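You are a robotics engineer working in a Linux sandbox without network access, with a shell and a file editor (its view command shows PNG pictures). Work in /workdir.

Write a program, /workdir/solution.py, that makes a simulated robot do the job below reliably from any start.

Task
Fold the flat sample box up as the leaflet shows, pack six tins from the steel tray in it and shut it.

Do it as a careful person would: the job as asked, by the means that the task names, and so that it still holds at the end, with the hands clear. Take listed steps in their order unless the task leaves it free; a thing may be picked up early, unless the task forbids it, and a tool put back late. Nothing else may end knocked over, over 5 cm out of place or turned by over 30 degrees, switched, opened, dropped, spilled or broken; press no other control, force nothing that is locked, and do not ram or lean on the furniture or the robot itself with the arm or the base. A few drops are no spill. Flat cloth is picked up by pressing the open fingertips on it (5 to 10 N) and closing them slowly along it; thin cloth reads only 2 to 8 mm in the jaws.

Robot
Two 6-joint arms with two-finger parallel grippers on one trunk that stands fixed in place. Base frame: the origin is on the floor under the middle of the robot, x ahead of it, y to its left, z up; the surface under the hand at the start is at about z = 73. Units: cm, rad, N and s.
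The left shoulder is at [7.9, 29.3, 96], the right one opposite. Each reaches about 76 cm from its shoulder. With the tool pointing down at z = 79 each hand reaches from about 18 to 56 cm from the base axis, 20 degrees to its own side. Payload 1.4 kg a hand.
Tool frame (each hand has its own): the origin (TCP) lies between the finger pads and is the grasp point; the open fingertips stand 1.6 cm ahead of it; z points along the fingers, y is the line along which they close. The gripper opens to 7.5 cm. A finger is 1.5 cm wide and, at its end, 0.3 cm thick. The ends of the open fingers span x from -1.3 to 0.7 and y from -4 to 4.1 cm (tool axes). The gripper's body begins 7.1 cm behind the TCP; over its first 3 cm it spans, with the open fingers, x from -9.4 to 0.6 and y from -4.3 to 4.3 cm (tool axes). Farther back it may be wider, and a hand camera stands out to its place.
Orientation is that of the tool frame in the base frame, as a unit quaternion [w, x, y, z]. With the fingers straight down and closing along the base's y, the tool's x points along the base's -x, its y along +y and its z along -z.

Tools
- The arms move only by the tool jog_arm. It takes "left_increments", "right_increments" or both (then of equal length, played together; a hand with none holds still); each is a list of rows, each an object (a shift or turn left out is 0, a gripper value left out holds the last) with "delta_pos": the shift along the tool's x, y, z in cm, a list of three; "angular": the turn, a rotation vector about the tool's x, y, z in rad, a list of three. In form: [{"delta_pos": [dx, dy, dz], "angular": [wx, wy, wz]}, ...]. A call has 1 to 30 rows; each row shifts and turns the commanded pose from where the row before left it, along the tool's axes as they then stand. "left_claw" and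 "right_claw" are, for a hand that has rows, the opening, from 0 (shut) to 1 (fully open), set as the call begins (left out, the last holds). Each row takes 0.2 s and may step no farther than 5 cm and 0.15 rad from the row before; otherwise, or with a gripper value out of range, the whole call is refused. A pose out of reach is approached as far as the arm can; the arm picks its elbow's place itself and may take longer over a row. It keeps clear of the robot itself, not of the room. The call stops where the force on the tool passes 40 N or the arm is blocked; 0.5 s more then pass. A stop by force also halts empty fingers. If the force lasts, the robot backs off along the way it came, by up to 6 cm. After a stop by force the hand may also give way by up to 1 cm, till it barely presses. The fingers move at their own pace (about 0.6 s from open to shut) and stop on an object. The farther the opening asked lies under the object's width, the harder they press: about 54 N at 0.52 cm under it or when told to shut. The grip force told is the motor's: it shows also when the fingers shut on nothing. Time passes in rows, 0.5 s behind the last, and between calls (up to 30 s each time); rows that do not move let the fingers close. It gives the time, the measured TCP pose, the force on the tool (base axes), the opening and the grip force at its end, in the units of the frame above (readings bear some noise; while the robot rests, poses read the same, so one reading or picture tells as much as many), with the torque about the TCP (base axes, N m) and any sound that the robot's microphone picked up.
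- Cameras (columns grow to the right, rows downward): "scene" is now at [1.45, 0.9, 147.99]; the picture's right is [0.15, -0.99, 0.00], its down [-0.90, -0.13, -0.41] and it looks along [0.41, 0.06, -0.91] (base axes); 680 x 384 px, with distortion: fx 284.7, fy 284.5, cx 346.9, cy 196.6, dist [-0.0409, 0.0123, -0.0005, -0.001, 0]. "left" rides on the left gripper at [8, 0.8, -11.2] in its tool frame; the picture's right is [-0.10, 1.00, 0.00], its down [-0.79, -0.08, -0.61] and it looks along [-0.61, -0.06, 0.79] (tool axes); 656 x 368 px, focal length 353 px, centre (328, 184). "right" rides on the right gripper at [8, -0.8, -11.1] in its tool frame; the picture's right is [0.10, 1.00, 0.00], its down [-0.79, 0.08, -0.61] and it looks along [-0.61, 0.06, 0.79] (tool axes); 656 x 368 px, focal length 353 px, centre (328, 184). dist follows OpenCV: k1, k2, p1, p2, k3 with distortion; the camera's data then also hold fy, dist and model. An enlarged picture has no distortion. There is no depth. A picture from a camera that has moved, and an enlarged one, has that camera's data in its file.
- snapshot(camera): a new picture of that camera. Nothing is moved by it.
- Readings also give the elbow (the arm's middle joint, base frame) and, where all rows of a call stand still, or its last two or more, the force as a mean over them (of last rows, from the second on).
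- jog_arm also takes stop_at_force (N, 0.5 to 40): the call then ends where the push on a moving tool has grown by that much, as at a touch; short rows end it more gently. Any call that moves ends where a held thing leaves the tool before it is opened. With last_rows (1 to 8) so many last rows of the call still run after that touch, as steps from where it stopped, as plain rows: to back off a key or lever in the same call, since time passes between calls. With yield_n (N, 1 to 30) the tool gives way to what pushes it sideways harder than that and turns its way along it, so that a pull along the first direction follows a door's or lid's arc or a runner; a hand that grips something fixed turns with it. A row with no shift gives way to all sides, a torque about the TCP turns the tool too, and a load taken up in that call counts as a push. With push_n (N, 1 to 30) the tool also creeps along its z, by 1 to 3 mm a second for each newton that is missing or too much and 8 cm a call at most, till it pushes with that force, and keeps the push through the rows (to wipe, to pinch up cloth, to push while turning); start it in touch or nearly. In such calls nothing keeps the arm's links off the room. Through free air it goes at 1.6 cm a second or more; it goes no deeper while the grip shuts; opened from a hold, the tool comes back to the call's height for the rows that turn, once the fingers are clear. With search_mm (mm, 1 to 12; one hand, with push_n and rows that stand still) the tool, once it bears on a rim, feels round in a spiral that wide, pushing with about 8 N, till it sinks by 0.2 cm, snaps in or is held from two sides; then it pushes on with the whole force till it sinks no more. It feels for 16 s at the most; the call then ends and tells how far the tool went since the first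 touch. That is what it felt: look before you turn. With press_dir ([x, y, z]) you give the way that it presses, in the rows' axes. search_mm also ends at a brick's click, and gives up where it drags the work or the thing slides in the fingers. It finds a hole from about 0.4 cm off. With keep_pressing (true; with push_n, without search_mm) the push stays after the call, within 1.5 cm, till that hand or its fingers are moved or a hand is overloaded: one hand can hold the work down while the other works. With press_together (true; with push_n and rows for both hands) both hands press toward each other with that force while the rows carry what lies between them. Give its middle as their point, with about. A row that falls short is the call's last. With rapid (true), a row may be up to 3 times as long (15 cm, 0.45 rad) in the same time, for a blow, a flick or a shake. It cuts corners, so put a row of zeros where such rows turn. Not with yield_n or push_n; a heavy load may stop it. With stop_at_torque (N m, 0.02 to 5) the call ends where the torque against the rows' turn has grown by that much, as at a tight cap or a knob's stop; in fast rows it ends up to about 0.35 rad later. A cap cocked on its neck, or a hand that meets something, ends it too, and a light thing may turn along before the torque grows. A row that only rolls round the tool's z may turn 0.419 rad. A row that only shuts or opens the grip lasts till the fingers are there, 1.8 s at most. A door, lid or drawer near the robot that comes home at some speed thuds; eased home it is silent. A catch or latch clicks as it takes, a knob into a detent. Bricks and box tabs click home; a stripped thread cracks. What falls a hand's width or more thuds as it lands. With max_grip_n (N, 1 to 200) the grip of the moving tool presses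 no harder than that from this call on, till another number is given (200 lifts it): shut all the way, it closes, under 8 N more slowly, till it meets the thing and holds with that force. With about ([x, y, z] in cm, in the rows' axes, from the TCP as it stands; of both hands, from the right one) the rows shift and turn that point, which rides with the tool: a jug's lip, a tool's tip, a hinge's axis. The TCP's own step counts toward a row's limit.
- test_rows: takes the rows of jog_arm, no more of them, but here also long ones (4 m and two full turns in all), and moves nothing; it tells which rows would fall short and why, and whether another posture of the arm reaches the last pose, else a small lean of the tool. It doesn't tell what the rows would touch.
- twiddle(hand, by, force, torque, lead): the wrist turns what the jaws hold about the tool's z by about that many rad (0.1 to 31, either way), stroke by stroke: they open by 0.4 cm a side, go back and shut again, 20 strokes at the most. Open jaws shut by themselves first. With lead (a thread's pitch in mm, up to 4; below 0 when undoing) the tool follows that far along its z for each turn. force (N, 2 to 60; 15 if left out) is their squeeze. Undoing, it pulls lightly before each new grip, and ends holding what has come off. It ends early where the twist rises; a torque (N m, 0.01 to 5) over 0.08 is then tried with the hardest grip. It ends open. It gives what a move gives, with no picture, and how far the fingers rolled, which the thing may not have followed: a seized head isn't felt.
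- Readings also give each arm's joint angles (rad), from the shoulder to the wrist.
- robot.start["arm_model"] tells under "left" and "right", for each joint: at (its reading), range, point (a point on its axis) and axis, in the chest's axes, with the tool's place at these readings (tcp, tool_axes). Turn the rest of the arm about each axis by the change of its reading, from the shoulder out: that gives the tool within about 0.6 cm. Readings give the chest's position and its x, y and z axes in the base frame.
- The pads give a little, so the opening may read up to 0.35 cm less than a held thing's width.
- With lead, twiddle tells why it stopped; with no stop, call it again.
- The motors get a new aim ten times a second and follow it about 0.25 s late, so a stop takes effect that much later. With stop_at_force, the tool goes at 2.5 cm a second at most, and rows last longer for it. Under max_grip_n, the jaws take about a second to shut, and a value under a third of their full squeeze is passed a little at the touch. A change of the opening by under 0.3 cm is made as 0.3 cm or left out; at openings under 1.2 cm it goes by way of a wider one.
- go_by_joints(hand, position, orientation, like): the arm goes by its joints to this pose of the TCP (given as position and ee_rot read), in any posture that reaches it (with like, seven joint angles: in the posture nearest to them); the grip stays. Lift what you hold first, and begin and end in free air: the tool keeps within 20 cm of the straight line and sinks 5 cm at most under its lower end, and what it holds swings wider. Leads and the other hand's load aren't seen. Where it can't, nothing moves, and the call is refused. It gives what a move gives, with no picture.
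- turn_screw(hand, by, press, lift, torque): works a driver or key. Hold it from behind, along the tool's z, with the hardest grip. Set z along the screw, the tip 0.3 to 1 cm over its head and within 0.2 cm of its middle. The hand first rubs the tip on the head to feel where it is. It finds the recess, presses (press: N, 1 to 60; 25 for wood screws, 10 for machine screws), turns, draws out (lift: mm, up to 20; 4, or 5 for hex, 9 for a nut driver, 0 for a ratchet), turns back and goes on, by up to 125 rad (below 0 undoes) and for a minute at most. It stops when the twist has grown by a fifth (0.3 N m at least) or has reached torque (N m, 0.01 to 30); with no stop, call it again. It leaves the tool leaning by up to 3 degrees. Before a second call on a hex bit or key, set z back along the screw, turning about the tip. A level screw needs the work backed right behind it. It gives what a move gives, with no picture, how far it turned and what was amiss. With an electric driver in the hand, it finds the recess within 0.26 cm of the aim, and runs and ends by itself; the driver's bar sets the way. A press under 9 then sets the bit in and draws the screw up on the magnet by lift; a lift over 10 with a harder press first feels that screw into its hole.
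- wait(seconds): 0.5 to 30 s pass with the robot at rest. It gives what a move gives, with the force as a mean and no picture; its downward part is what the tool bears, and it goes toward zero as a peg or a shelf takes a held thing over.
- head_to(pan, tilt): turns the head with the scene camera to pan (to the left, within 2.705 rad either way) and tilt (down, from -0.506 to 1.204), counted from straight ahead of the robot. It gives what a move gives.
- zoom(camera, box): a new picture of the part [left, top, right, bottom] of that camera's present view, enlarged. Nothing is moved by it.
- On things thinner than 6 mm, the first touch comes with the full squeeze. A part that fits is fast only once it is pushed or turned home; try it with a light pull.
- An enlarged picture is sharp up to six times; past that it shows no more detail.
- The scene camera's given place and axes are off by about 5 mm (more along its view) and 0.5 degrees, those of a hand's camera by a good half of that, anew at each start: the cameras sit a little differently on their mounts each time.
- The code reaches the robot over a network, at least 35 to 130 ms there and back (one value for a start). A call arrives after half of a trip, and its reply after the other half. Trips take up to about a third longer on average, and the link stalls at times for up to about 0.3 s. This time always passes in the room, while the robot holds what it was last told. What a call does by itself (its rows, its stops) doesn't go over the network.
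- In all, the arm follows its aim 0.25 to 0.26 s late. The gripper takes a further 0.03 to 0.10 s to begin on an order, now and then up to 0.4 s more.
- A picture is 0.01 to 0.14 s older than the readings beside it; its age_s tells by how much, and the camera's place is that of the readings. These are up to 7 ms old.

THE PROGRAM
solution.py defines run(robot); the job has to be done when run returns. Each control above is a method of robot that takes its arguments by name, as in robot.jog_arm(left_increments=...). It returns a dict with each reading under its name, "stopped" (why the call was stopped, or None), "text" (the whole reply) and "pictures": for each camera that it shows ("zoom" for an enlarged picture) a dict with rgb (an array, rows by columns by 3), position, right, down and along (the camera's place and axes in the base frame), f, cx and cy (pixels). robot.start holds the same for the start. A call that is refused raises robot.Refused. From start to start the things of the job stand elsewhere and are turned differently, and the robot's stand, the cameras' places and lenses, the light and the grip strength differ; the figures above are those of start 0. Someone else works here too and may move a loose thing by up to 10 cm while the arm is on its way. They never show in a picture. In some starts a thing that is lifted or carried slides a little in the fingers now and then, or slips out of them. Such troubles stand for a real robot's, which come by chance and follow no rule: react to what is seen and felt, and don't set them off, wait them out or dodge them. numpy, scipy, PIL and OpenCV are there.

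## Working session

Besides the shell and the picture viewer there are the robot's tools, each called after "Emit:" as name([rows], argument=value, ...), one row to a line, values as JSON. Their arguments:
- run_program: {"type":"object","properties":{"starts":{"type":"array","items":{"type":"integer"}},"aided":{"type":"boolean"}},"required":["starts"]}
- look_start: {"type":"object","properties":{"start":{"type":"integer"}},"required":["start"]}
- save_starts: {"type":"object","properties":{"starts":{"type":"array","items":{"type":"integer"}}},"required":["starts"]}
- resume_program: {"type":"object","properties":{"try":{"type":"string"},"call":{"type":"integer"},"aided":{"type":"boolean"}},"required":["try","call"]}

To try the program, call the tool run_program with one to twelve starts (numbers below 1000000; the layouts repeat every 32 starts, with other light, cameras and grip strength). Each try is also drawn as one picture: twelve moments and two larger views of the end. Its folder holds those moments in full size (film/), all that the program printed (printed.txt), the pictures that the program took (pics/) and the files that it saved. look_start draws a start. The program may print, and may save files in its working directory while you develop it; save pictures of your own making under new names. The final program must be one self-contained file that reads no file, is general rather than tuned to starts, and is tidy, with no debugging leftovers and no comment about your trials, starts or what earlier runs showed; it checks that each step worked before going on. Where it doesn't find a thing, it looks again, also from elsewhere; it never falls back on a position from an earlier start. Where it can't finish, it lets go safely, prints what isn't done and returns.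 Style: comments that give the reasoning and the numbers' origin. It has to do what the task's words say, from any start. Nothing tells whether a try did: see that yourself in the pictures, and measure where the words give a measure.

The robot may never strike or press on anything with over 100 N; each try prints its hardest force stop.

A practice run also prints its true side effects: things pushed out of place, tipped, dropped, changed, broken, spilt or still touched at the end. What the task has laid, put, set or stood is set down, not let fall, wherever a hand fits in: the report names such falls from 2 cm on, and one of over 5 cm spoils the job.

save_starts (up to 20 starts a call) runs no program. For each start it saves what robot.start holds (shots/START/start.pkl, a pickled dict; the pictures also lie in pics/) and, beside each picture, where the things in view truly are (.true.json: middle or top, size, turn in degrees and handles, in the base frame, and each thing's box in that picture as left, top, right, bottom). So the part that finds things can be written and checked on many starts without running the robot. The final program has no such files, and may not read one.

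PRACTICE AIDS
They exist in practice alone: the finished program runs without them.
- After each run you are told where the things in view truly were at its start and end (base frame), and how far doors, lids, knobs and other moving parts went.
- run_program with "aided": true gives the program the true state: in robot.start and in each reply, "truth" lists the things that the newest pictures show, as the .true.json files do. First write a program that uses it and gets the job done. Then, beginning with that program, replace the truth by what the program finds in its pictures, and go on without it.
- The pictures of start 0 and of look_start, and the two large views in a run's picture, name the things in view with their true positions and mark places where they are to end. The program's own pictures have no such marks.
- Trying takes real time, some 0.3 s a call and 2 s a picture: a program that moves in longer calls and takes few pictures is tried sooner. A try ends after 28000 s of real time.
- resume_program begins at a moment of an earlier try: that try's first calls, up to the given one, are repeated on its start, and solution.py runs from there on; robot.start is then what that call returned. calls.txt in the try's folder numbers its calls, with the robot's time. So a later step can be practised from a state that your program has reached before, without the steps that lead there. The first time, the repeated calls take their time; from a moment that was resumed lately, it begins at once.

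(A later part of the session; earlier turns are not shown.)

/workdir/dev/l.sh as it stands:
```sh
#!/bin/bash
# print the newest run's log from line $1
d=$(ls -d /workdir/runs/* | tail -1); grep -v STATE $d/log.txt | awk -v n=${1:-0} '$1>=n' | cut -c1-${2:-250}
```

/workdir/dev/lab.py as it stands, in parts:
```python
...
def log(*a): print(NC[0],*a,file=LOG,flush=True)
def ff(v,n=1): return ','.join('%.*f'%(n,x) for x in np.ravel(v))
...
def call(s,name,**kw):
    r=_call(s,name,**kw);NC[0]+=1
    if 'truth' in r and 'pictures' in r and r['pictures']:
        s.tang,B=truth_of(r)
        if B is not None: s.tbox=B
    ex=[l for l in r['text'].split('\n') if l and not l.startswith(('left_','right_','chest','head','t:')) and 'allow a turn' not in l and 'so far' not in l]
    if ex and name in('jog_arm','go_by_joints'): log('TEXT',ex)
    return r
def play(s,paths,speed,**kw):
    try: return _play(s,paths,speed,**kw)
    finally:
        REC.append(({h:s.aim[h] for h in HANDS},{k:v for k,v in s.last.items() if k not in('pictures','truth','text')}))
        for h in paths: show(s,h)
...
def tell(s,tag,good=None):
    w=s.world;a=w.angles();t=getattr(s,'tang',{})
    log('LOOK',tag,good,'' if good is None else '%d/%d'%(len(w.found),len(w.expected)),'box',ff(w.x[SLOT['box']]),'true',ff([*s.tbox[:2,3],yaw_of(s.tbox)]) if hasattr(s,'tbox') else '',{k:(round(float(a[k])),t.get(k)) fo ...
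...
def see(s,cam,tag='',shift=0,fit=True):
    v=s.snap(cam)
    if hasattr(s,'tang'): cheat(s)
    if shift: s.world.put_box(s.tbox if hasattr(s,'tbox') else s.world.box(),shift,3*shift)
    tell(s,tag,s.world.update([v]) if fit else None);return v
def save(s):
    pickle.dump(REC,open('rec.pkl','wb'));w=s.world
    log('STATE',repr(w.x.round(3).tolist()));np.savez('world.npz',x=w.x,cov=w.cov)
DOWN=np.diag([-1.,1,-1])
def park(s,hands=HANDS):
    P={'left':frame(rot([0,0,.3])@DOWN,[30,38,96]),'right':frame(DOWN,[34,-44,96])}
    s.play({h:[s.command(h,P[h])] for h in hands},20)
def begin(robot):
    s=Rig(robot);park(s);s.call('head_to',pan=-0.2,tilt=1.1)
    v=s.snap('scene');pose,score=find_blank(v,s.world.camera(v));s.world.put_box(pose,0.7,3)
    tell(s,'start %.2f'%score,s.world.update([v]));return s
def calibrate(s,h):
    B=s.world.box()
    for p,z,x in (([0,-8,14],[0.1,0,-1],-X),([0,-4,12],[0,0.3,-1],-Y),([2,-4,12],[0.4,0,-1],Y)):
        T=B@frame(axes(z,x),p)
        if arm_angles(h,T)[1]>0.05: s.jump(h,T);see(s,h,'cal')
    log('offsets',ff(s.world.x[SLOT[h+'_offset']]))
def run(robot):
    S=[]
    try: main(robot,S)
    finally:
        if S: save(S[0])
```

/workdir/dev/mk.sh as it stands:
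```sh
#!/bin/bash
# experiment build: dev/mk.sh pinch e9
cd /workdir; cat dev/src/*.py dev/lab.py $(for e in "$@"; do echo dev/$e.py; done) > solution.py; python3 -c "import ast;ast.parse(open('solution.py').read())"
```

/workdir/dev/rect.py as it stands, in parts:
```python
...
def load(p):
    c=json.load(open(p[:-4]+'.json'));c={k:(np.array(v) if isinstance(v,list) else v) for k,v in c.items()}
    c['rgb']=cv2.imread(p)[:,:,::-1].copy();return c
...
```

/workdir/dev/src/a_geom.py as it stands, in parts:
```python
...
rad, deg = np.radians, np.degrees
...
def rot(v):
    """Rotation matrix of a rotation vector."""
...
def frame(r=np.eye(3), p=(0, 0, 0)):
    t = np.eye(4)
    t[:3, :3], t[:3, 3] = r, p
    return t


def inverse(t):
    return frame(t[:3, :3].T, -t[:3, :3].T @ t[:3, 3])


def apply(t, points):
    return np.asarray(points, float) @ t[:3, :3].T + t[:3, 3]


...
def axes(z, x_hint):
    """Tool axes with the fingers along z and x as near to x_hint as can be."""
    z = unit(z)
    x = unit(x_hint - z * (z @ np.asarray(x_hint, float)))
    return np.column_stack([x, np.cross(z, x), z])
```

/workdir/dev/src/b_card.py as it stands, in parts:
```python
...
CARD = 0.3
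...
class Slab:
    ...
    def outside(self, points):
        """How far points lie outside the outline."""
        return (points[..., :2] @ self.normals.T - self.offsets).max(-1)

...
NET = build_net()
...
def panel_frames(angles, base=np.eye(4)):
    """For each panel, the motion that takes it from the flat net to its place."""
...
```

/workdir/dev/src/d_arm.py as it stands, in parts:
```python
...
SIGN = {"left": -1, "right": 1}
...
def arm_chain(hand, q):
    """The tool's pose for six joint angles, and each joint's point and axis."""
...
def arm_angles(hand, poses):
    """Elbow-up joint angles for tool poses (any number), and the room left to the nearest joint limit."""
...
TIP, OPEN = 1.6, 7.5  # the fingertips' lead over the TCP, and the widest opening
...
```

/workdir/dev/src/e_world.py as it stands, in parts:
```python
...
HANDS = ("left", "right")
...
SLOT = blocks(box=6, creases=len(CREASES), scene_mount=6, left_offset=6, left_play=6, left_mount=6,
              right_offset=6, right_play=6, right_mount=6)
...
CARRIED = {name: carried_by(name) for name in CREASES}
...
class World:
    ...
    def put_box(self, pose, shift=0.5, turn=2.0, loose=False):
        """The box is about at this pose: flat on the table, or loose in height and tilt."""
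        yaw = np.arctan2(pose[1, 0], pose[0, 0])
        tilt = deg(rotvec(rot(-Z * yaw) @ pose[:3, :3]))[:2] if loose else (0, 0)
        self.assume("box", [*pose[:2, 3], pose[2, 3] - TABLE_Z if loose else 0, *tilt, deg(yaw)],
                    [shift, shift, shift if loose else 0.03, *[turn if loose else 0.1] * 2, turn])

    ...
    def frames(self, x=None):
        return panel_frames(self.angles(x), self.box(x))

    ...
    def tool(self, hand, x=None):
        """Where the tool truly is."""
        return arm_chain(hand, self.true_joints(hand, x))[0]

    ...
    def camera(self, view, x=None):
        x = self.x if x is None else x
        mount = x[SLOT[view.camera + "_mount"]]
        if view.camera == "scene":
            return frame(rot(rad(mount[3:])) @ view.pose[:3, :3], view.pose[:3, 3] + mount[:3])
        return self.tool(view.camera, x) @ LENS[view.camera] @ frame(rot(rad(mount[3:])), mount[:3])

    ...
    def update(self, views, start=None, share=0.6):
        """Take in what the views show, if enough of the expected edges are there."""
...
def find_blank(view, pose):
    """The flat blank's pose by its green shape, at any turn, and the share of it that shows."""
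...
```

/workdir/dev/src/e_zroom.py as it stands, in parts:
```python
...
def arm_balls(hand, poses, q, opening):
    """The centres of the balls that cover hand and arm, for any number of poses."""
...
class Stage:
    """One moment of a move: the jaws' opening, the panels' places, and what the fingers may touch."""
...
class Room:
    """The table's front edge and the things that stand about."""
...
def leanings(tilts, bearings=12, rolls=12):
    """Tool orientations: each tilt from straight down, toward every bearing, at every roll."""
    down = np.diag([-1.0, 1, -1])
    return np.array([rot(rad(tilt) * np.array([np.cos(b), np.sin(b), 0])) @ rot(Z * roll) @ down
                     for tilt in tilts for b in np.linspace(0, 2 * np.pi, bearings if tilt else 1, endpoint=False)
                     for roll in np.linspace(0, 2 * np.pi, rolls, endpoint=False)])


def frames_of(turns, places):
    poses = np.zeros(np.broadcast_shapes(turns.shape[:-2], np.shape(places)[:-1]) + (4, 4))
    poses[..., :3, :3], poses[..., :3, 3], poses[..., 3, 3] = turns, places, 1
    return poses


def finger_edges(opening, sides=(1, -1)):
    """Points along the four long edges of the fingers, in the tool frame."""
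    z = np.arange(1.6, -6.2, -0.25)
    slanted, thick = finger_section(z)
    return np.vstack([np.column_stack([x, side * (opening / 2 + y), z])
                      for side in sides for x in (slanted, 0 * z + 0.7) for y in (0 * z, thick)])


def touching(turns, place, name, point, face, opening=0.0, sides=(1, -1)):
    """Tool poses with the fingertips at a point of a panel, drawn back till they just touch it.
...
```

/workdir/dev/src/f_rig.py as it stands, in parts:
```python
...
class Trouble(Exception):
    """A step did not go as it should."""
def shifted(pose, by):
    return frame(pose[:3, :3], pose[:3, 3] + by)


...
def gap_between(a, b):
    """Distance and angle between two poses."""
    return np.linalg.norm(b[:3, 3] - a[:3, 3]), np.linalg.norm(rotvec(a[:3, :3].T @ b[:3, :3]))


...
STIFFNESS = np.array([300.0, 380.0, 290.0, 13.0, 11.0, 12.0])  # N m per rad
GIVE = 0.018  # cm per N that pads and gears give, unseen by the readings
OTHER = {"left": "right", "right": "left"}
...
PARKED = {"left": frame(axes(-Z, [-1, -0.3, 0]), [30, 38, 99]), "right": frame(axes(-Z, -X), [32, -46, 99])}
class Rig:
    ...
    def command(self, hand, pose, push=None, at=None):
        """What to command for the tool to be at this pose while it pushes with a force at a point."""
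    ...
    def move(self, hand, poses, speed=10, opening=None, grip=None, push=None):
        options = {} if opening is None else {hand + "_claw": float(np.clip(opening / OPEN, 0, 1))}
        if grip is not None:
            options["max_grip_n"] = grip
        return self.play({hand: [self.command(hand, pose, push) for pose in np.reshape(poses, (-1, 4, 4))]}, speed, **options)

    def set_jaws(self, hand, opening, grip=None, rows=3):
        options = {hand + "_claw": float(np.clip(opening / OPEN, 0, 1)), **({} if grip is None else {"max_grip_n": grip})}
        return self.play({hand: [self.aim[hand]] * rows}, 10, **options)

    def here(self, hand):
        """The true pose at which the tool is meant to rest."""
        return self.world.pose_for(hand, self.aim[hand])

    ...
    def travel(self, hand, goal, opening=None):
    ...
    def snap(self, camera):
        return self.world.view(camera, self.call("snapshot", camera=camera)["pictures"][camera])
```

```bash
cd /workdir; cat > dev/src/h_skills.py <<'E'


# ---------------------------------------------------------------- ways of handling card
YIELD, SET = 14.0, 0.6  # a crease keeps this share of what it was bent beyond so many degrees


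def rest_after(angle):
    return SET * max(angle - YIELD, 0)


def jaw_turn(out, lean, flip, skew):
    """Tool axes with the jaws closing across a crease; a positive lean points the fingers outward."""
    z = np.sin(rad(lean)) * out - np.cos(rad(lean)) * Z
    y = flip * (np.cos(rad(lean)) * out + np.sin(rad(lean)) * Z)
    return np.column_stack([np.cross(y, z), y, z]) @ rot(Y * rad(skew))


def pinch_states(rest, length, top):
    """One fold of a panel in the jaws: the anchor's distance from the crease, and (lean, opening, angle)s.

    The inner fingertip is pressed on the parent panel, the outer pad takes the
    panel's edge. Under 28 degrees the edge sticks to the pad and leaning the hand
    lifts it. Above that it slides, so shutting lays the panel against the pad,
    and from there the outer fingertip can roll it down toward the anchor.
    """
    reach, height = length * np.cos(rad(rest)), length * np.sin(rad(rest))
    back = min(OPEN - reach - (0.4 if rest < 4 else 0.6), length + 0.9)
    first = -1.5 if rest < 4 else 2.0  # a flat edge needs the outer tip down on the table
    states = [(first, back + reach, rest)]
    if rest < 28:
        for lean in np.linspace(first, 30 if rest < 10 else 42, 5)[1:]:
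            slope = np.arcsin(min((height + 0.1 + back * np.sin(rad(lean))) / length, 0.85))
            states.append((lean, back * np.cos(rad(lean)) + length * np.cos(slope), lean + deg(slope)))
            if states[-1][2] > top:
                break
        return back, states
    lean = np.clip(top - 90, first, 32 if back > 4.3 else 40)
    lever, span = back * np.sin(rad(lean)), back * np.cos(rad(lean))
    states += [(lean, min(span + length / 2, back + reach), max(lean + 60, rest)), (lean, span + CARD / 2, lean + 90)]
    if back > 4.3:
        top = min(top, deg(np.arccos(max((0.1 - back) / length, -1))))
        for angle in np.linspace(lean + 90, top, 2 + int((top - lean - 90) / 22))[1:] if top > lean + 94 else ():
            across = back + lever * np.cos(rad(angle)) + CARD / 2 * np.sin(rad(angle))
            up = lever * np.sin(rad(angle)) - CARD / 2 * (1 + np.cos(rad(angle)))
            states.append((deg(np.arctan2(up, across)), np.hypot(up, across), angle))
    return back, states


class Pinch:
    """The plan of one such fold."""

    def __init__(self, world, name, back, states, hand, along, flip, skew):
        self.world, self.name, self.back, self.states = world, name, back, states
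        self.hand, self.along, self.flip, self.skew = hand, along, flip, skew

    def anchor(self, box):
        panel = NET[self.name]
        return apply(box, panel.pivot + self.along * np.abs(panel.axis) - self.back * panel.outward + CARD / 2 * Z)

    def pose(self, box, lean, opening, lift=0.0):
        turn = jaw_turn(box[:3, :3] @ NET[self.name].outward, lean, self.flip, self.skew)
        corner = 0.05 - 0.65 * np.sign(self.skew)
        return frame(turn, self.anchor(box) + lift * Z - turn @ [corner, -self.flip * opening / 2, TIP])


class Hands(Rig):
    def choose(self, hand, poses, stages, cost, other=None, batch=250):
        """The best candidate by its cost and its room to spare: (merit, index), or None."""
        q, room = arm_angles(hand, poses)
        cost = cost + 0.15 * np.abs(q[:, 0] - self.world.joints[hand]).max(1)
        order = [k for k in np.argsort(cost) if room[k].min() > 0.05]
        best = None
        for first in range(0, len(order), batch):
            some = np.array(order[first:first + batch])
            if best and best[0] > 1 - cost[some[0]] - 0.3:
                break
            spare = self.room.spare(hand, poses[some], stages, other)
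            merit = np.where(spare > 0, np.minimum(spare, 1) - cost[some], -np.inf)
            if np.isfinite(merit.max()):
                best = max(best or (-np.inf,), (merit.max(), some[merit.argmax()]))
        return best

    def folded(self, box, **changes):
        return panel_frames({**self.world.angles(), **changes}, box)

    def plan_pinch(self, box, name, length, top, places):
        pair = ("rim", "inner") if name == "rim" else (name,)
        angles = self.world.angles()
        rest = sum(angles[part] for part in pair)
        back, states = pinch_states(rest, length, top)
        touched = (NET[name].parent, *(other for other in NET if CARRIED[name][list(NET).index(other)]))
        keys = [(states[0][0], OPEN, rest, length + 1.5), (states[0][0], OPEN, rest, 0)] + [(*state, 0) for state in states[-3:]]
        stages = [Stage(opening, self.folded(box, **{part: angle / len(pair) for part in pair}), touched)
                  for _, opening, angle, _ in keys]
        best = None
        for hand in HANDS:
            plans = [Pinch(self.world, name, back, states, hand, along, flip, skew)
                     for along in places for flip in (1, -1) for skew in (0, 12, -12, 25, -25)]
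            plans = [plan for plan in plans if plan.anchor(box)[0] > self.room.edge + 1.5]
            if plans:
                poses = np.array([[plan.pose(box, lean, opening, lift) for lean, opening, _, lift in keys] for plan in plans])
                cost = np.array([abs(plan.skew) / (12 if rest < 4 else 30) + 0.03 * abs(plan.along - places[0]) for plan in plans])
                found = self.choose(hand, poses, stages, cost)
                if found and (best is None or found[0] > best[0]):
                    best = found[0], plans[found[1]]
        return best and best[1]

    def pinch(self, plan, length):
        hand, (first, width, rest) = plan.hand, plan.states[0]
        claw = hand + "_claw"
        hover = length * np.sin(rad(rest)) + 1.5
        self.travel(hand, plan.pose(self.world.box(), first, OPEN, hover), OPEN)
        self.check(hand)
        box = self.world.box()

        def pressing(lean, opening, force):
            return self.command(hand, plan.pose(box, lean, opening), -force * Z, plan.anchor(box))

        # The anchor holds by friction, about half of its load; a flat edge needs the most squeeze.
        force, squeeze = (23, 16) if rest < 4 else (23, 10) if rest < 28 else (15, 14)
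        self.move(hand, [plan.pose(box, first, OPEN, hover), plan.pose(box, first, OPEN, 0.6)], speed=7)
        self.play({hand: [pressing(first, OPEN, force)]}, 3)
        if rest < 28:
            self.set_jaws(hand, width - 1.2, squeeze)
            self.play({hand: [pressing(lean, opening, force) for lean, opening, _ in plan.states[1:]]}, 8,
                      **{claw: (plan.states[-1][1] - 2.5) / OPEN})
        else:
            for k, (lean, opening, _) in enumerate(plan.states[1:]):
                self.play({hand: [pressing(lean, opening, force + 3 * (k > 1))] * (1 + (k > 0))}, 7,
                          **{claw: (opening - 0.25) / OPEN}, max_grip_n=squeeze + 6 * (k > 1))
        self.peek(hand)
        # The jaws open before the anchor lets go, or the springing panel would drag the card along.
        lean = plan.states[-1][0]
        self.play({hand: [pressing(min(lean, 20), OPEN, 9), pressing(4, OPEN, 5), pressing(4, OPEN, 0)]}, 10, **{claw: 1.0})
        self.move(hand, plan.pose(box, 4, OPEN, length + 1.5), speed=12)
        return plan.states[-1][2]

    def plan_hold(self, box, hand, panels, stages, other):
        """Where this hand can press the card on the table, clear of the other hand's work."""
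        grid = np.mgrid[-7.5:8:3.75, -29:18:2.5].reshape(2, -1).T
        points = np.vstack([grid[NET[name].outside(grid) < -1.2] for name in panels])
        points = apply(box, np.column_stack([points, np.full(len(points), CARD)]))
        points = points[points[:, 0] > self.room.edge + 2.5]
        turns = leanings((0, 15, 30, 42), 8, 8)
        tips = finger_edges(0)
        lowest = tips[(turns[:, 2] @ tips.T).argmin(1)]
        turns, lowest = turns[lowest[:, 2] > 1.5], lowest[lowest[:, 2] > 1.5]
        down = frames_of(turns, points[:, None] - np.einsum("cij,cj->ci", turns, lowest)).reshape(-1, 4, 4)
        cost = np.arccos(-down[:, 2, 2].clip(-1, 1)) + 0.02 * np.linalg.norm(down[:, :2, 3] - box[:2, 3], axis=1)
        poses = np.repeat(down[:, None], len(stages) + 1, 1)
        poses[:, 0, 2, 3] += 3
        found = self.choose(hand, poses, [Stage(0, stage.frames, panels) for stage in stages[:1] + stages], cost, other)
        return found and (found[0], inverse(box) @ down[found[1]])

    def hold(self, hand, place, force=22, brace=np.zeros(3)):
        """Press the card on the table with shut fingers, at a pose given in the box frame."""
        self.travel(hand, shifted(self.world.box() @ place, 3 * Z), 0)
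        self.check(hand)
        pose = self.world.box() @ place
        self.move(hand, shifted(pose, 0.5 * Z), speed=7)
        self.play({hand: [self.command(hand, pose, -4 * Z), self.command(hand, pose, -force * Z + brace)]}, 3.5)
        self.busy.add(hand)
        self.held = pose

    def unhold(self, hand):
        self.play({hand: [self.command(hand, self.held), self.command(hand, shifted(self.held, 3 * Z))]}, 8)
        self.busy.discard(hand)

    def plan_ear(self, box, hand, name, top):
        """Shut fingers sweep an ear round from its outer face."""
        rest = self.world.angles()[name]
        angles = np.linspace(rest - 12, top, 2 + int((top - rest) / 20))
        point = np.sign(NET[name].outline[0]) * (12.3, 11.6)
        turns = leanings((0, 15, 30, 42))
        stages = [Stage(0, self.folded(box, **{name: max(angle, rest)}), (name,)) for angle in angles]
        poses, depth = (np.stack(column, 1) for column in
                        zip(*(touching(turns, self.folded(box, **{name: angle})[name], name, point, -1) for angle in angles)))
        poses = np.concatenate([poses[:, :1], poses, poses[:, -1:]], 1)
        poses[:, [0, -1], 2, 3] += 4.5
        stages = [Stage(0, stages[0].frames), *stages, stages[-1]]
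        found = self.choose(hand, poses, stages, 0.5 * depth.mean(1) + 0.6 * np.arccos(-turns[:, 2, 2].clip(-1, 1)))
        return found and (found[0], inverse(box) @ poses[found[1]], stages)

    def sweep_ear(self, hand, name, path, stages):
        self.travel(hand, self.world.box() @ path[0], 0)
        self.check(hand)
        path = self.world.box() @ path
        self.move(hand, path[:2], speed=7)
        normals = [stage.frames[name][:3, 2] for stage in stages]
        self.play({hand: [self.command(hand, pose, 2.5 * normal) for pose, normal in zip(path[2:-1], normals[2:])]}, 7)
        lag = (apply(path[-2], TIP * Z) - apply(self.world.tool(hand), TIP * Z)) @ normals[-1]
        self.play({hand: [shifted(self.aim[hand], np.clip(lag, 0, 1.2) * normals[-1])]}, 3)
        self.peek(hand)
        self.move(hand, [path[-3], shifted(path[-4], 4.5 * Z)], speed=8)

    def arm_sweep(self, hand, poses, opening=0.0):
        return arm_balls(hand, poses, arm_angles(hand, poses)[0], opening)
E
python3 - <<'E'
s=open('/workdir/dev/lab.py').read()
a=s.index('def save(s)');
s=s[:a]+'''def save(s):
    pickle.dump(REC,open('rec.pkl','wb'));pickle.dump(SNAP,open('snap.pkl','wb'))
SNAP={}
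def mark(s,tag=''):
    SNAP[NC[0]]=dict(x=s.world.x.copy(),cov=s.world.cov.copy(),aim=dict(s.aim),busy=set(s.busy),held=getattr(s,'held',None),edge=s.room.edge,tbox=s.tbox);log('MARK',tag)
def resume(robot):
    s=Hands(robot);d=RESUME;s.world.x=np.array(d['x']);s.world.cov=np.array(d['cov']);s.aim={h:np.array(T) for h,T in d['aim'].items()};s.busy=set(d['busy']);s.held=np.array(d['held']);s.room=Room(d['edge'],{});s.tbox=np.array(d['tbox']);NC[0]=d['n'];return s
Hands.check=lambda s,h:see(s,h,'check',0.3)
Hands.peek=lambda s,h:see(s,h,'peek',fit=False)
def begin(robot,edge):
    s=Hands(robot);s.room=Room(edge,{});s.play({h:[s.command(h,PARKED[h])] for h in HANDS},20);s.call('head_to',pan=-0.2,tilt=1.1)
    v=s.snap('scene');pose,score=find_blank(v,s.world.camera(v));s.world.put_box(pose,0.7,3)
    tell(s,'start %.2f'%score,s.world.update([v]));return s
def calibrate(s,h):
    B=s.world.box();k=SIGN[h];n=0
    for p,z,x in (([0,-8*k,14],[0.1,0.3*(k-1),-1],-X),([0,-4*k,12],[0,0.3*k,-1],-Y),([2,-4*k,12],[0.4,0.3*(k-1),-1],Y),([0,12,12],[0.6,-0.6,-1],X),([-6,12,12],[0.2,-0.6,-1],-Y)):
        T=B@frame(axes(z,x),p)
        if arm_angles(h,T)[1]>0.05 and n<3: s.travel(h,T);see(s,h,'cal');n+=1
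    log('offsets',ff(s.world.x[SLOT[h+'_offset']]))
def run(robot):
    S=[]
    try: main(robot,S)
    finally:
        if S: save(S[0])
'''
s=s.replace("s.world.put_box(s.tbox if hasattr(s,'tbox') else s.world.box(),shift,3*shift)","s.world.put_box(s.tbox if hasattr(s,'tbox') and gap_between(s.tbox,s.world.box())[0]>1 else s.world.box(),shift+.3,3*shift+1)")
s=s.replace("if ex and name in","if ex and name in")
open('/workdir/dev/lab.py','w').write(s)
E
cat > dev/res.py <<'E'
# python3 dev/res.py run call -> dev/resume.py
import pickle,sys,glob,numpy as np
d=pickle.load(open(glob.glob('/workdir/runs/%s*/snap.pkl'%sys.argv[1])[0],'rb'))[int(sys.argv[2])]
c=lambda v:v.tolist() if isinstance(v,np.ndarray) else {k:c(x) for k,x in v.items()} if isinstance(v,dict) else list(v) if isinstance(v,set) else v
d=c(d);d['n']=int(sys.argv[2])
open('/workdir/dev/resume.py','w').write('RESUME=%r\n'%d)
E
cat > dev/e10.py <<'E'
def crease(s,name,L,goal,top,places):
    for i in range(7):
        rest=s.world.angles()[name]+(s.world.angles()['inner'] if name=='rim' else 0)
        if rest>=goal: break
        p=s.plan_pinch(s.world.box(),name,L,top,places)
        log('PLAN',name,p and (p.hand,p.along,p.flip,p.skew,round(p.back,1),ff(p.states,0)))
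        s.pinch(p,L);see(s,p.hand,'free',0.5)
    mark(s,name)
def ears(s,names,top=160):
    for name in names:
        box=s.world.box();best=None
        for h in HANDS:
            e=s.plan_ear(box,h,name,top)
            if e:
                hp=s.plan_hold(box,OTHER[h],('inner','front','lid','back','floor'),[e[2][0],e[2][-1]],s.arm_sweep(h,box@e[1][::2]))
                if hp and (best is None or e[0]+hp[0]>best[0]): best=(e[0]+hp[0],h,e,hp[1])
        _,h,e,place=best
        log('PLAN',name,h,ff(e[1][1][:3,2],2),ff(e[1][1][:3,0],2),'hold',ff(place[:3,3]),ff(place[:3,2],2))
        s.hold(OTHER[h],place,16)
        s.sweep_ear(h,name,e[1],e[2]);see(s,h,'free',0.3)
        s.unhold(OTHER[h]);mark(s,name)
E
cat > dev/e11.py <<'E'
def main(robot,S):
    s=begin(robot,22);S.append(s)
    calibrate(s,'left');s.travel('left',PARKED['left']);calibrate(s,'right')
    crease(s,'near',4.97,75,143,(0,3,-3))
    crease(s,'far',4.97,75,143,(0,3,-3))
    ears(s,['far back ear','near back ear','far front ear','near front ear'])
E
dev/mk.sh e10 e11
```

```text
(no output)
```

Emit:
run_program(starts=[10], aided=true)

```text
start 10: the program crashed; ended at 46 s after 21 calls; force stops 1, the hardest at 45 N; side effects: sample box is still touched; picture: runs/026_start10/film.png
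truly, at the start (base frame, cm): flat sample box middle [38.3, -23.4, 73.1], turned -177.0 degrees; tin middle [41.4, 8.4, 74.5], turned 61.0 degrees; flat sample box inside top [38.3, -23.5, 73.3], turned -177.0 degrees; tin middle [51.5, 12.2, 74.5], turned 38.0 degrees; tin middle [37.7, 18.5, 74.5], turned 130.0 degrees; tin middle [48.3, 5.3, 74.5], turned 15.0 degrees; tin middle [44.6, 15.3, 74.5], turned 84.0 degrees; tin middle [34.5, 11.6, 74.5], turned 107.0 degrees; flat sample box front wall middle [37.8, -13.3, 73.1], turned to -0.0 degrees (shut 90.0, open 0.0); flat sample box wall top middle [37.7, -10.5, 73.1], turned to -0.0 degrees (shut 90.0, open 0.0); flat sample box inner wall middle [37.5, -7.7, 73.1], turned to -0.0 degrees (shut 90.0, open 0.0); flat sample box right front ear middle [25.7, -13.8, 73.1], turned to -0.0 degrees (shut 90.0, open 0.0); flat sample box right side middle [26.2, -24.0, 73.1], turned to 0.0 degrees (shut 90.0, open 0.0); flat sample box left front ear middle [49.9, -12.5, 73.1], turned to -0.0 degrees (shut 90.0, open 0.0); flat sample box left side middle [50.4, -22.8, 73.1], turned to 0.0 degrees (shut 90.0, open 0.0); flat sample box back wall middle [38.8, -33.5, 73.1], turned to -0.0 degrees (shut 90.0, open 0.0)
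truly, at the end (base frame, cm): flat sample box middle [38.3, -23.4, 73.1], turned -177.0 degrees; tin middle [41.4, 8.4, 74.5], turned 61.0 degrees; flat sample box inside top [38.3, -23.5, 73.3], turned -177.0 degrees; tin middle [51.5, 12.2, 74.5], turned 38.0 degrees; tin middle [37.7, 18.5, 74.5], turned 130.0 degrees; tin middle [48.3, 5.3, 74.5], turned 15.0 degrees; tin middle [44.6, 15.3, 74.5], turned 84.0 degrees; tin middle [34.5, 11.6, 74.5], turned 107.0 degrees; flat sample box right side middle [26.2, -24.0, 73.2], turned to 0.2 degrees (shut 90.0, open 0.0); flat sample box right back ear middle [26.8, -34.0, 73.2], turned to 0.1 degrees (shut 90.0, open 0.0); flat sample box right front ear middle [25.7, -13.7, 73.2], turned to 0.0 degrees (shut 90.0, open 0.0); flat sample box back wall middle [38.8, -33.5, 73.1], turned to 0.1 degrees (shut 90.0, open 0.0); flat sample box front wall middle [37.8, -13.3, 73.2], turned to 0.0 degrees (shut 90.0, open 0.0); flat sample box wall top middle [37.7, -10.5, 73.2], turned to -0.0 degrees (shut 90.0, open 0.0); flat sample box right lid wing middle [28.3, -43.9, 73.2], turned to 0.0 degrees (shut 90.0, open 0.0); flat sample box inner wall middle [37.5, -7.7, 73.2], turned to -0.0 degrees (shut 90.0, open 0.0)
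truly, parts that move: flat sample box front wall turns from 90 (shut) to 0 (open) degrees: -0 at the start, -0 to -0 on the way, 0 at the end; flat sample box wall top turns from 90 (shut) to 0 (open) degrees: -0 at the start, -0 to -0 on the way, -0 at the end; flat sample box inner wall turns from 90 (shut) to 0 (open) degrees: -0 at the start, -0 to -0 on the way, -0 at the end; flat sample box right front ear turns from 90 (shut) to 0 (open) degrees: -0 at the start, -0 to -0 on the way, 0 at the end; flat sample box right side turns from 90 (shut) to 0 (open) degrees: 0 at the start, 0 to 0.2 on the way, 0.2 at the end; flat sample box left front ear turns from 90 (shut) to 0 (open) degrees: -0 at the start, -0 to -0 on the way, -0 at the end; flat sample box left side turns from 90 (shut) to 0 (open) degrees: 0 at the start, 0 to 0 on the way, 0 at the end; flat sample box back wall turns from 90 (shut) to 0 (open) degrees: -0 at the start, -0 to 0.1 on the way, 0.1 at the end
Traceback (most recent call last):
  File "solution.py", line 1136, in run
    try: main(robot,S)
         ~~~~^^^^^^^^^
  File "solution.py", line 1163, in main
    crease(s,'near',4.97,75,143,(0,3,-3))
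    ~~~~~~^^^^^^^^^^^^^^^^^^^^^^^^^^^^^^^
  File "solution.py", line 1145, in crease
    s.pinch(p,L);see(s,p.hand,'free',0.5)
    ~~~~~~~^^^^^
  File "solution.py", line 998, in pinch
    self.play({hand: [pressing(first, OPEN, force)]}, 3)
    ~~~~~~~~~^^^^^^^^^^^^^^^^^^^^^^^^^^^^^^^^^^^^^^^^^^^
  File "solution.py", line 1095, in play
    try: return _play(s,paths,speed,**kw)
                ~~~~~^^^^^^^^^^^^^^^^^^^^
  File "solution.py", line 822, in play
    raise Trouble(reply["stopped"] or "a pose was out of reach")
<run_path>.Trouble: stopped in row 7 (right hand): the force on the tool passed its limit at 45 N (the readings are from after the stop); the commanded pose is now the measured one
```

```bash
cd /workdir; dev/l.sh 0 | grep -v "^[0-9]* [rl] tip" | sed 's/box .*true/true/'
```

```text
3 LOOK start 0.88 True 255/258 true 38.3,-23.4,3.0 {}
5 LOOK cal True 118/124 true 38.3,-23.4,3.0 {}
7 LOOK cal True 152/154 true 38.3,-23.4,3.0 {}
9 LOOK cal True 131/135 true 38.3,-23.4,3.0 {}
9 offsets -1.3,0.5,0.5,2.6,0.0,-0.1
12 LOOK cal True 104/111 true 38.3,-23.4,3.0 {}
14 LOOK cal True 103/104 true 38.3,-23.4,3.0 {}
17 LOOK cal True 124/124 true 38.3,-23.4,3.0 {}
17 offsets 0.5,0.3,-0.3,1.9,0.3,0.7
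17 PLAN near ('right', 0, -1, 0, np.float64(2.1), '-2,7,0,6,7,10,14,7,21,22,7,33,30,7,44')
19 LOOK check True 52/64 true 38.3,-23.4,3.0 {}
21 TEXT ['stopped in row 7 (right hand): the force on the tool passed its limit at 45 N (the readings are from after the stop); the commanded pose is now the measured one']
```

```bash
cd /workdir; python3 - <<'E'
s=open('dev/src/f_rig.py').read()
s=s.replace("GIVE = 0.018","GIVE = 0.01")
s=s.replace('''    def here(self, hand):''','''    def bear_down(self, hand, pose, at, force):
        """Press on something level, by feel. Gives how much lower it lay than the pose says."""
        _, points, joint_axes = arm_chain(hand, arm_angles(hand, pose)[0])
        levers = np.cross(joint_axes, at - points)
        stiffness = np.linalg.inv(levers.T @ (levers / STIFFNESS[:, None]) / 100 + GIVE * np.eye(3))[2, 2]
        sink, wanted = -0.2, 6.0
        for _ in range(9):
            reply = self.play({hand: [self.command(hand, shifted(pose, -sink * Z), -wanted * Z, at)]}, 3)
            felt = reply[hand + "_wrist_force"][2] - 1
            if wanted == force and abs(felt - force) < 4:
                return sink
            sink += np.clip((wanted - felt) / stiffness, -0.4, 0.4)
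            if felt > 3.5:
                wanted = min(force, wanted + 0.7 * force)
        raise Trouble("nothing to press on")

    def here(self, hand):''')
open('dev/src/f_rig.py','w').write(s)
s=open('dev/src/h_skills.py').read()
s=s.replace("plan.pose(box, lean, opening), -force * Z","plan.pose(box, lean, opening, -sink), -force * Z")
s=s.replace("        self.play({hand: [pressing(first, OPEN, force)]}, 3)\n","        sink = self.bear_down(hand, plan.pose(box, first, OPEN), plan.anchor(box), force)\n")
s=s.replace("""        self.play({hand: [self.command(hand, pose, -4 * Z), self.command(hand, pose, -force * Z + brace)]}, 3.5)
""","""        pose = shifted(pose, -Z * self.bear_down(hand, pose, apply(pose, TIP * Z), force))
        if brace.any():
            self.play({hand: [self.command(hand, pose, brace - force * Z)]}, 4)
""")
open('dev/src/h_skills.py','w').write(s)
E
dev/mk.sh e10 e11
```

```text
(no output)
```

Emit:
run_program(starts=[10], aided=true)

```text
start 10: the program crashed; ended at 213 s after 137 calls; force stops 1, the hardest at 46 N; side effects: sample box is still touched; picture: runs/027_start10/film.png
truly, at the start (base frame, cm): flat sample box middle [38.3, -23.4, 73.1], turned -177.0 degrees; tin middle [41.4, 8.4, 74.5], turned 61.0 degrees; flat sample box inside top [38.3, -23.5, 73.3], turned -177.0 degrees; tin middle [51.5, 12.2, 74.5], turned 38.0 degrees; tin middle [37.7, 18.5, 74.5], turned 130.0 degrees; tin middle [48.3, 5.3, 74.5], turned 15.0 degrees; tin middle [44.6, 15.3, 74.5], turned 84.0 degrees; tin middle [34.5, 11.6, 74.5], turned 107.0 degrees; flat sample box front wall middle [37.8, -13.3, 73.1], turned to -0.0 degrees (shut 90.0, open 0.0); flat sample box wall top middle [37.7, -10.5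, 73.1], turned to -0.0 degrees (shut 90.0, open 0.0); flat sample box inner wall middle [37.5, -7.7, 73.1], turned to -0.0 degrees (shut 90.0, open 0.0); flat sample box right front ear middle [25.7, -13.8, 73.1], turned to -0.0 degrees (shut 90.0, open 0.0); flat sample box right side middle [26.2, -24.0, 73.1], turned to 0.0 degrees (shut 90.0, open 0.0); flat sample box left front ear middle [49.9, -12.5, 73.1], turned to -0.0 degrees (shut 90.0, open 0.0); flat sample box left side middle [50.4, -22.8, 73.1], turned to 0.0 degrees (shut 90.0, open 0.0); flat sample box back wall middle [38.8, -33.5, 73.1], turned to -0.0 degrees (shut 90.0, open 0.0)
truly, at the end (base frame, cm): flat sample box middle [36.3, -23.7, 73.1], turned -177.0 degrees; tin middle [41.4, 8.4, 74.5], turned 61.0 degrees; flat sample box inside top [36.4, -23.8, 73.3], turned -177.0 degrees; tin middle [51.5, 12.2, 74.5], turned 38.0 degrees; tin middle [37.7, 18.5, 74.5], turned 130.0 degrees; tin middle [48.3, 5.3, 74.5], turned 15.0 degrees; tin middle [44.6, 15.3, 74.5], turned 84.0 degrees; tin middle [34.5, 11.6, 74.5], turned 107.0 degrees; flat sample box left side middle [47.5, -23.1, 75.1], turned to 51.1 degrees (shut 90.0, open 0.0); flat sample box left back ear middle [48.0, -33.2, 75.1], turned to 0.1 degrees (shut 90.0, open 0.0); flat sample box left front ear middle [47.0, -12.9, 75.1], turned to 0.0 degrees (shut 90.0, open 0.0); flat sample box front wall middle [35.8, -13.6, 73.2], turned to 0.2 degrees (shut 90.0, open 0.0); flat sample box back wall middle [36.9, -33.8, 73.2], turned to 0.0 degrees (shut 90.0, open 0.0); flat sample box wall top middle [35.7, -10.8, 73.2], turned to -0.0 degrees (shut 90.0, open 0.0); flat sample box inner wall middle [35.5, -8.0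, 73.2], turned to -0.0 degrees (shut 90.0, open 0.0); flat sample box left lid wing middle [48.4, -43.1, 73.2], turned to 0.2 degrees (shut 90.0, open 0.0)
truly, parts that move: flat sample box front wall turns from 90 (shut) to 0 (open) degrees: -0 at the start, -0 to 0.3 on the way, 0.2 at the end; flat sample box wall top turns from 90 (shut) to 0 (open) degrees: -0 at the start, -0 to -0 on the way, -0 at the end; flat sample box inner wall turns from 90 (shut) to 0 (open) degrees: -0 at the start, -0 to -0 on the way, -0 at the end; flat sample box right front ear turns from 90 (shut) to 0 (open) degrees: -0 at the start, -0 to -0 on the way, 0 at the end; flat sample box right side turns from 90 (shut) to 0 (open) degrees: 0 at the start, 0 to 0.8 on the way, 0.1 at the end; flat sample box left front ear turns from 90 (shut) to 0 (open) degrees: -0 at the start, -0 to -0 on the way, 0 at the end; flat sample box left side turns from 90 (shut) to 0 (open) degrees: 0 at the start, 0 to 103.1 on the way, 51.1 at the end; flat sample box back wall turns from 90 (shut) to 0 (open) degrees: -0 at the start, -0 to 0.1 on the way, 0 at the end
Traceback (most recent call last):
  File "solution.py", line 1154, in run
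    try: main(robot,S)
         ~~~~^^^^^^^^^
  File "solution.py", line 1182, in main
    crease(s,'far',4.97,75,143,(0,3,-3))
    ~~~~~~^^^^^^^^^^^^^^^^^^^^^^^^^^^^^^
  File "solution.py", line 1163, in crease
    s.pinch(p,L);see(s,p.hand,'free',0.5)
    ~~~~~~~^^^^^
  File "solution.py", line 1026, in pinch
    self.play({hand: [pressing(min(lean, 20), OPEN, 9), pressing(4, OPEN, 5), pressing(4, OPEN, 0)]}, 10, **{claw: 1.0})
    ~~~~~~~~~^^^^^^^^^^^^^^^^^^^^^^^^^^^^^^^^^^^^^^^^^^^^^^^^^^^^^^^^^^^^^^^^^^^^^^^^^^^^^^^^^^^^^^^^^^^^^^^^^^^^^^^^^^^
  File "solution.py", line 1113, in play
    try: return _play(s,paths,speed,**kw)
                ~~~~~^^^^^^^^^^^^^^^^^^^^
  File "solution.py", line 822, in play
    raise Trouble(reply["stopped"] or "a pose was out of reach")
<run_path>.Trouble: stopped in row 3 (right hand): the force on the tool passed its limit at 46 N (the readings are from after the stop); the commanded pose is now the measured one
```

```bash
cd /workdir; dev/l.sh 18 | grep -v "^[0-9]* [rl] tip" | grep -v "LOOK check True" | sed 's/box .*true/true/'
```

```text
26 LOOK peek None  true 38.3,-23.4,3.0 {}
29 LOOK free True 98/100 true 38.3,-23.4,3.0 {}
29 PLAN near ('right', 0, -1, 0, np.float64(2.1), '-2,7,0,6,7,10,14,7,21,22,7,33,30,7,44')
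38 LOOK peek None  true 38.2,-23.4,3.0 {}
41 LOOK free True 99/101 true 38.2,-23.4,3.0 {}
41 PLAN near ('right', 0, -1, 0, np.float64(2.1), '-2,7,0,6,7,10,14,7,21,22,7,33,30,7,44')
50 LOOK peek None  true 38.2,-23.4,3.0 {}
53 LOOK free True 98/100 true 38.2,-23.4,3.0 {}
53 PLAN near ('right', 0, -1, 0, np.float64(2.1), '-2,7,0,6,7,10,14,7,21,22,7,33,30,7,44')
62 LOOK peek None  true 38.2,-23.4,3.0 {}
65 LOOK free True 95/98 true 38.2,-23.4,3.0 {}
65 PLAN near ('right', 0, -1, 0, np.float64(2.1), '-2,7,0,6,7,10,14,7,22,22,7,33,30,7,44')
75 LOOK peek None  true 38.0,-23.4,3.0 {}
78 LOOK free True 97/99 true 38.1,-23.4,3.0 {}
78 PLAN near ('right', 0, -1, 0, np.float64(2.1), '-2,7,0,6,7,10,14,7,22,22,7,33,30,7,44')
87 LOOK peek None  true 37.9,-23.5,3.0 {}
90 LOOK free True 98/100 true 38.0,-23.4,3.0 {}
90 PLAN near ('right', 0, -1, 0, np.float64(2.1), '-2,7,0,6,7,10,14,7,22,22,7,33,30,7,44')
99 LOOK peek None  true 37.9,-23.4,3.0 {}
102 LOOK free True 97/100 true 37.9,-23.4,3.0 {}
102 MARK near
102 PLAN far ('right', 0, 1, 0, np.float64(2.1), '-2,7,-0,6,7,10,14,7,21,22,7,33,30,7,44')
111 LOOK peek None  true 37.8,-23.5,3.0 {'far': (16, 16.1)}
114 LOOK free True 85/88 true 37.8,-23.5,3.0 {'far': (16, 16.1)}
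114 PLAN far ('right', 0, 1, 0, np.float64(2.1), '2,7,16,12,7,35,22,6,49,32,6,64,42,6,78')
124 LOOK peek None  true 36.6,-23.7,3.0 {'far': (61, 61.0)}
127 LOOK free True 51/53 true 36.0,-23.8,3.0 {'far': (28, 27.8)}
127 PLAN far ('right', 0, 1, 0, np.float64(2.5), '2,7,28,12,6,48,22,6,64,32,5,81,42,5,97')
136 LOOK peek None  true 36.0,-23.8,3.0 {'far': (103, 103.1)}
137 TEXT ['stopped in row 3 (right hand): the force on the tool passed its limit at 46 N (the readings are from after the stop); the commanded pose is now the measured one']
```

```bash
cd /workdir; dev/l.sh 18 | awk '$1<=28 || ($1>=104 && $1<=112) || $1>=130' | grep tip; ls runs/027_start10/pics | head -20
```

```text
18 r tip -11.3,-0.1,1.8 z 0.03,0.00,-1.00 e -0.0,-0.1,0.1 F 2,-2,-0 M 0.05,0.02,0.04 w 7.49 0
20 r tip -11.3,-0.0,1.0 z 0.02,0.01,-1.00 e -0.0,-0.0,0.1 F -3,1,2 M -0.02,-0.01,-0.06 w 7.49 0
21 r tip -12.0,-0.4,0.4 z 0.00,-0.02,-1.00 e 0.1,0.1,0.3 F -4,-2,10 M -0.02,-0.35,-0.01 w 7.49 0
22 r tip -12.6,-0.5,0.1 z -0.02,-0.02,-1.00 e 1.6,1.1,0.6 F -2,-0,23 M 0.05,-0.89,-0.06 w 7.49 0
23 r tip -12.6,-0.5,0.2 z -0.02,-0.02,-1.00 e 1.7,1.2,0.6 F -2,-0,23 M 0.13,-0.91,-0.11 w 7.49 0
24 r tip -12.0,-0.5,0.2 z 0.00,-0.02,-1.00 e 2.2,1.2,0.6 F -1,-0,21 M 0.06,-0.77,-0.07 w 6.4 14
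25 r tip -9.8,-0.6,1.2 z -0.47,-0.03,-0.88 e -2.8,0.9,1.6 F -7,3,11 M 0.07,-0.08,-0.00 w 4.13 0
27 r tip -11.4,-0.1,1.0 z -0.08,-0.01,-1.00 e -0.1,-0.1,0.1 F -1,-2,0 M -0.01,0.04,0.01 w 7.49 0
28 r tip -11.3,-0.1,7.0 z -0.08,-0.00,-1.00 e -0.0,-0.1,-0.0 F 0,1,-2 M -0.03,-0.05,0.02 w 7.49 0
105 r tip 11.3,-0.0,0.9 z -0.03,-0.00,-1.00 e 0.1,0.0,0.1 F 0,1,3 M -0.01,0.03,-0.05 w 7.49 0
106 r tip 11.4,-0.4,0.2 z -0.03,-0.02,-1.00 e -0.0,0.1,0.3 F -6,1,5 M -0.01,0.08,-0.04 w 7.49 0
107 r tip 11.4,-0.5,-0.1 z -0.03,-0.02,-1.00 e -0.6,1.3,1.4 F 1,1,23 M -0.01,1.05,0.01 w 7.49 0
108 r tip 11.4,-0.4,-0.1 z -0.02,-0.02,-1.00 e -0.7,1.4,1.5 F -2,0,24 M 0.00,0.96,-0.00 w 7.49 0
109 r tip 11.1,-0.5,-0.1 z -0.04,-0.02,-1.00 e -0.9,1.3,1.4 F -3,0,26 M -0.04,0.70,-0.08 w 6.82 11
110 r tip 9.6,-0.4,1.1 z 0.47,-0.02,-0.88 e 4.6,1.2,2.8 F 2,1,20 M 0.04,0.44,0.06 w 4.96 0
112 r tip 11.5,-0.0,0.9 z 0.07,-0.01,-1.00 e 0.2,0.0,0.2 F -5,0,2 M -0.01,-0.05,-0.01 w 7.49 0
130 r tip 10.8,-0.1,1.2 z 0.03,-0.00,-1.00 e -0.1,0.0,0.2 F -3,-0,3 M -0.01,0.00,-0.04 w 7.49 0
131 r tip 10.9,-0.3,0.5 z 0.03,-0.02,-1.00 e -0.1,0.1,0.3 F 2,-0,7 M -0.02,0.29,-0.00 w 7.49 0
132 r tip 10.8,-0.5,0.3 z 0.03,-0.02,-1.00 e -0.2,1.2,1.2 F 1,-0,21 M -0.02,0.91,0.03 w 7.49 0
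133 r tip 10.7,-0.4,0.2 z 0.03,-0.02,-1.00 e -0.3,1.3,1.3 F 1,0,24 M 0.04,1.10,-0.01 w 7.49 0
134 r tip 10.5,-0.4,0.2 z 0.02,-0.02,-1.00 e -0.5,1.4,1.3 F -2,0,24 M 0.08,0.77,0.03 w 6.85 13
135 r tip 8.1,-0.3,1.0 z 0.64,-0.01,-0.77 e 6.2,1.0,4.5 F -0,0,21 M -0.01,0.06,0.07 w 4.32 0
137 r tip 10.6,-0.1,3.0 z 0.66,0.00,-0.75 e 0.0,0.0,0.0 F -3,-2,6 M -0.05,0.22,0.12 w 7.46 0
000_left.json
000_left.png
000_right.json
000_right.png
000_scene.json
000_scene.png
003_scene.json
003_scene.png
005_left.json
005_left.png
008_left.json
008_left.png
010_left.json
010_left.png
014_right.json
014_right.png
017_right.json
017_right.png
021_right.json
021_right.png
```

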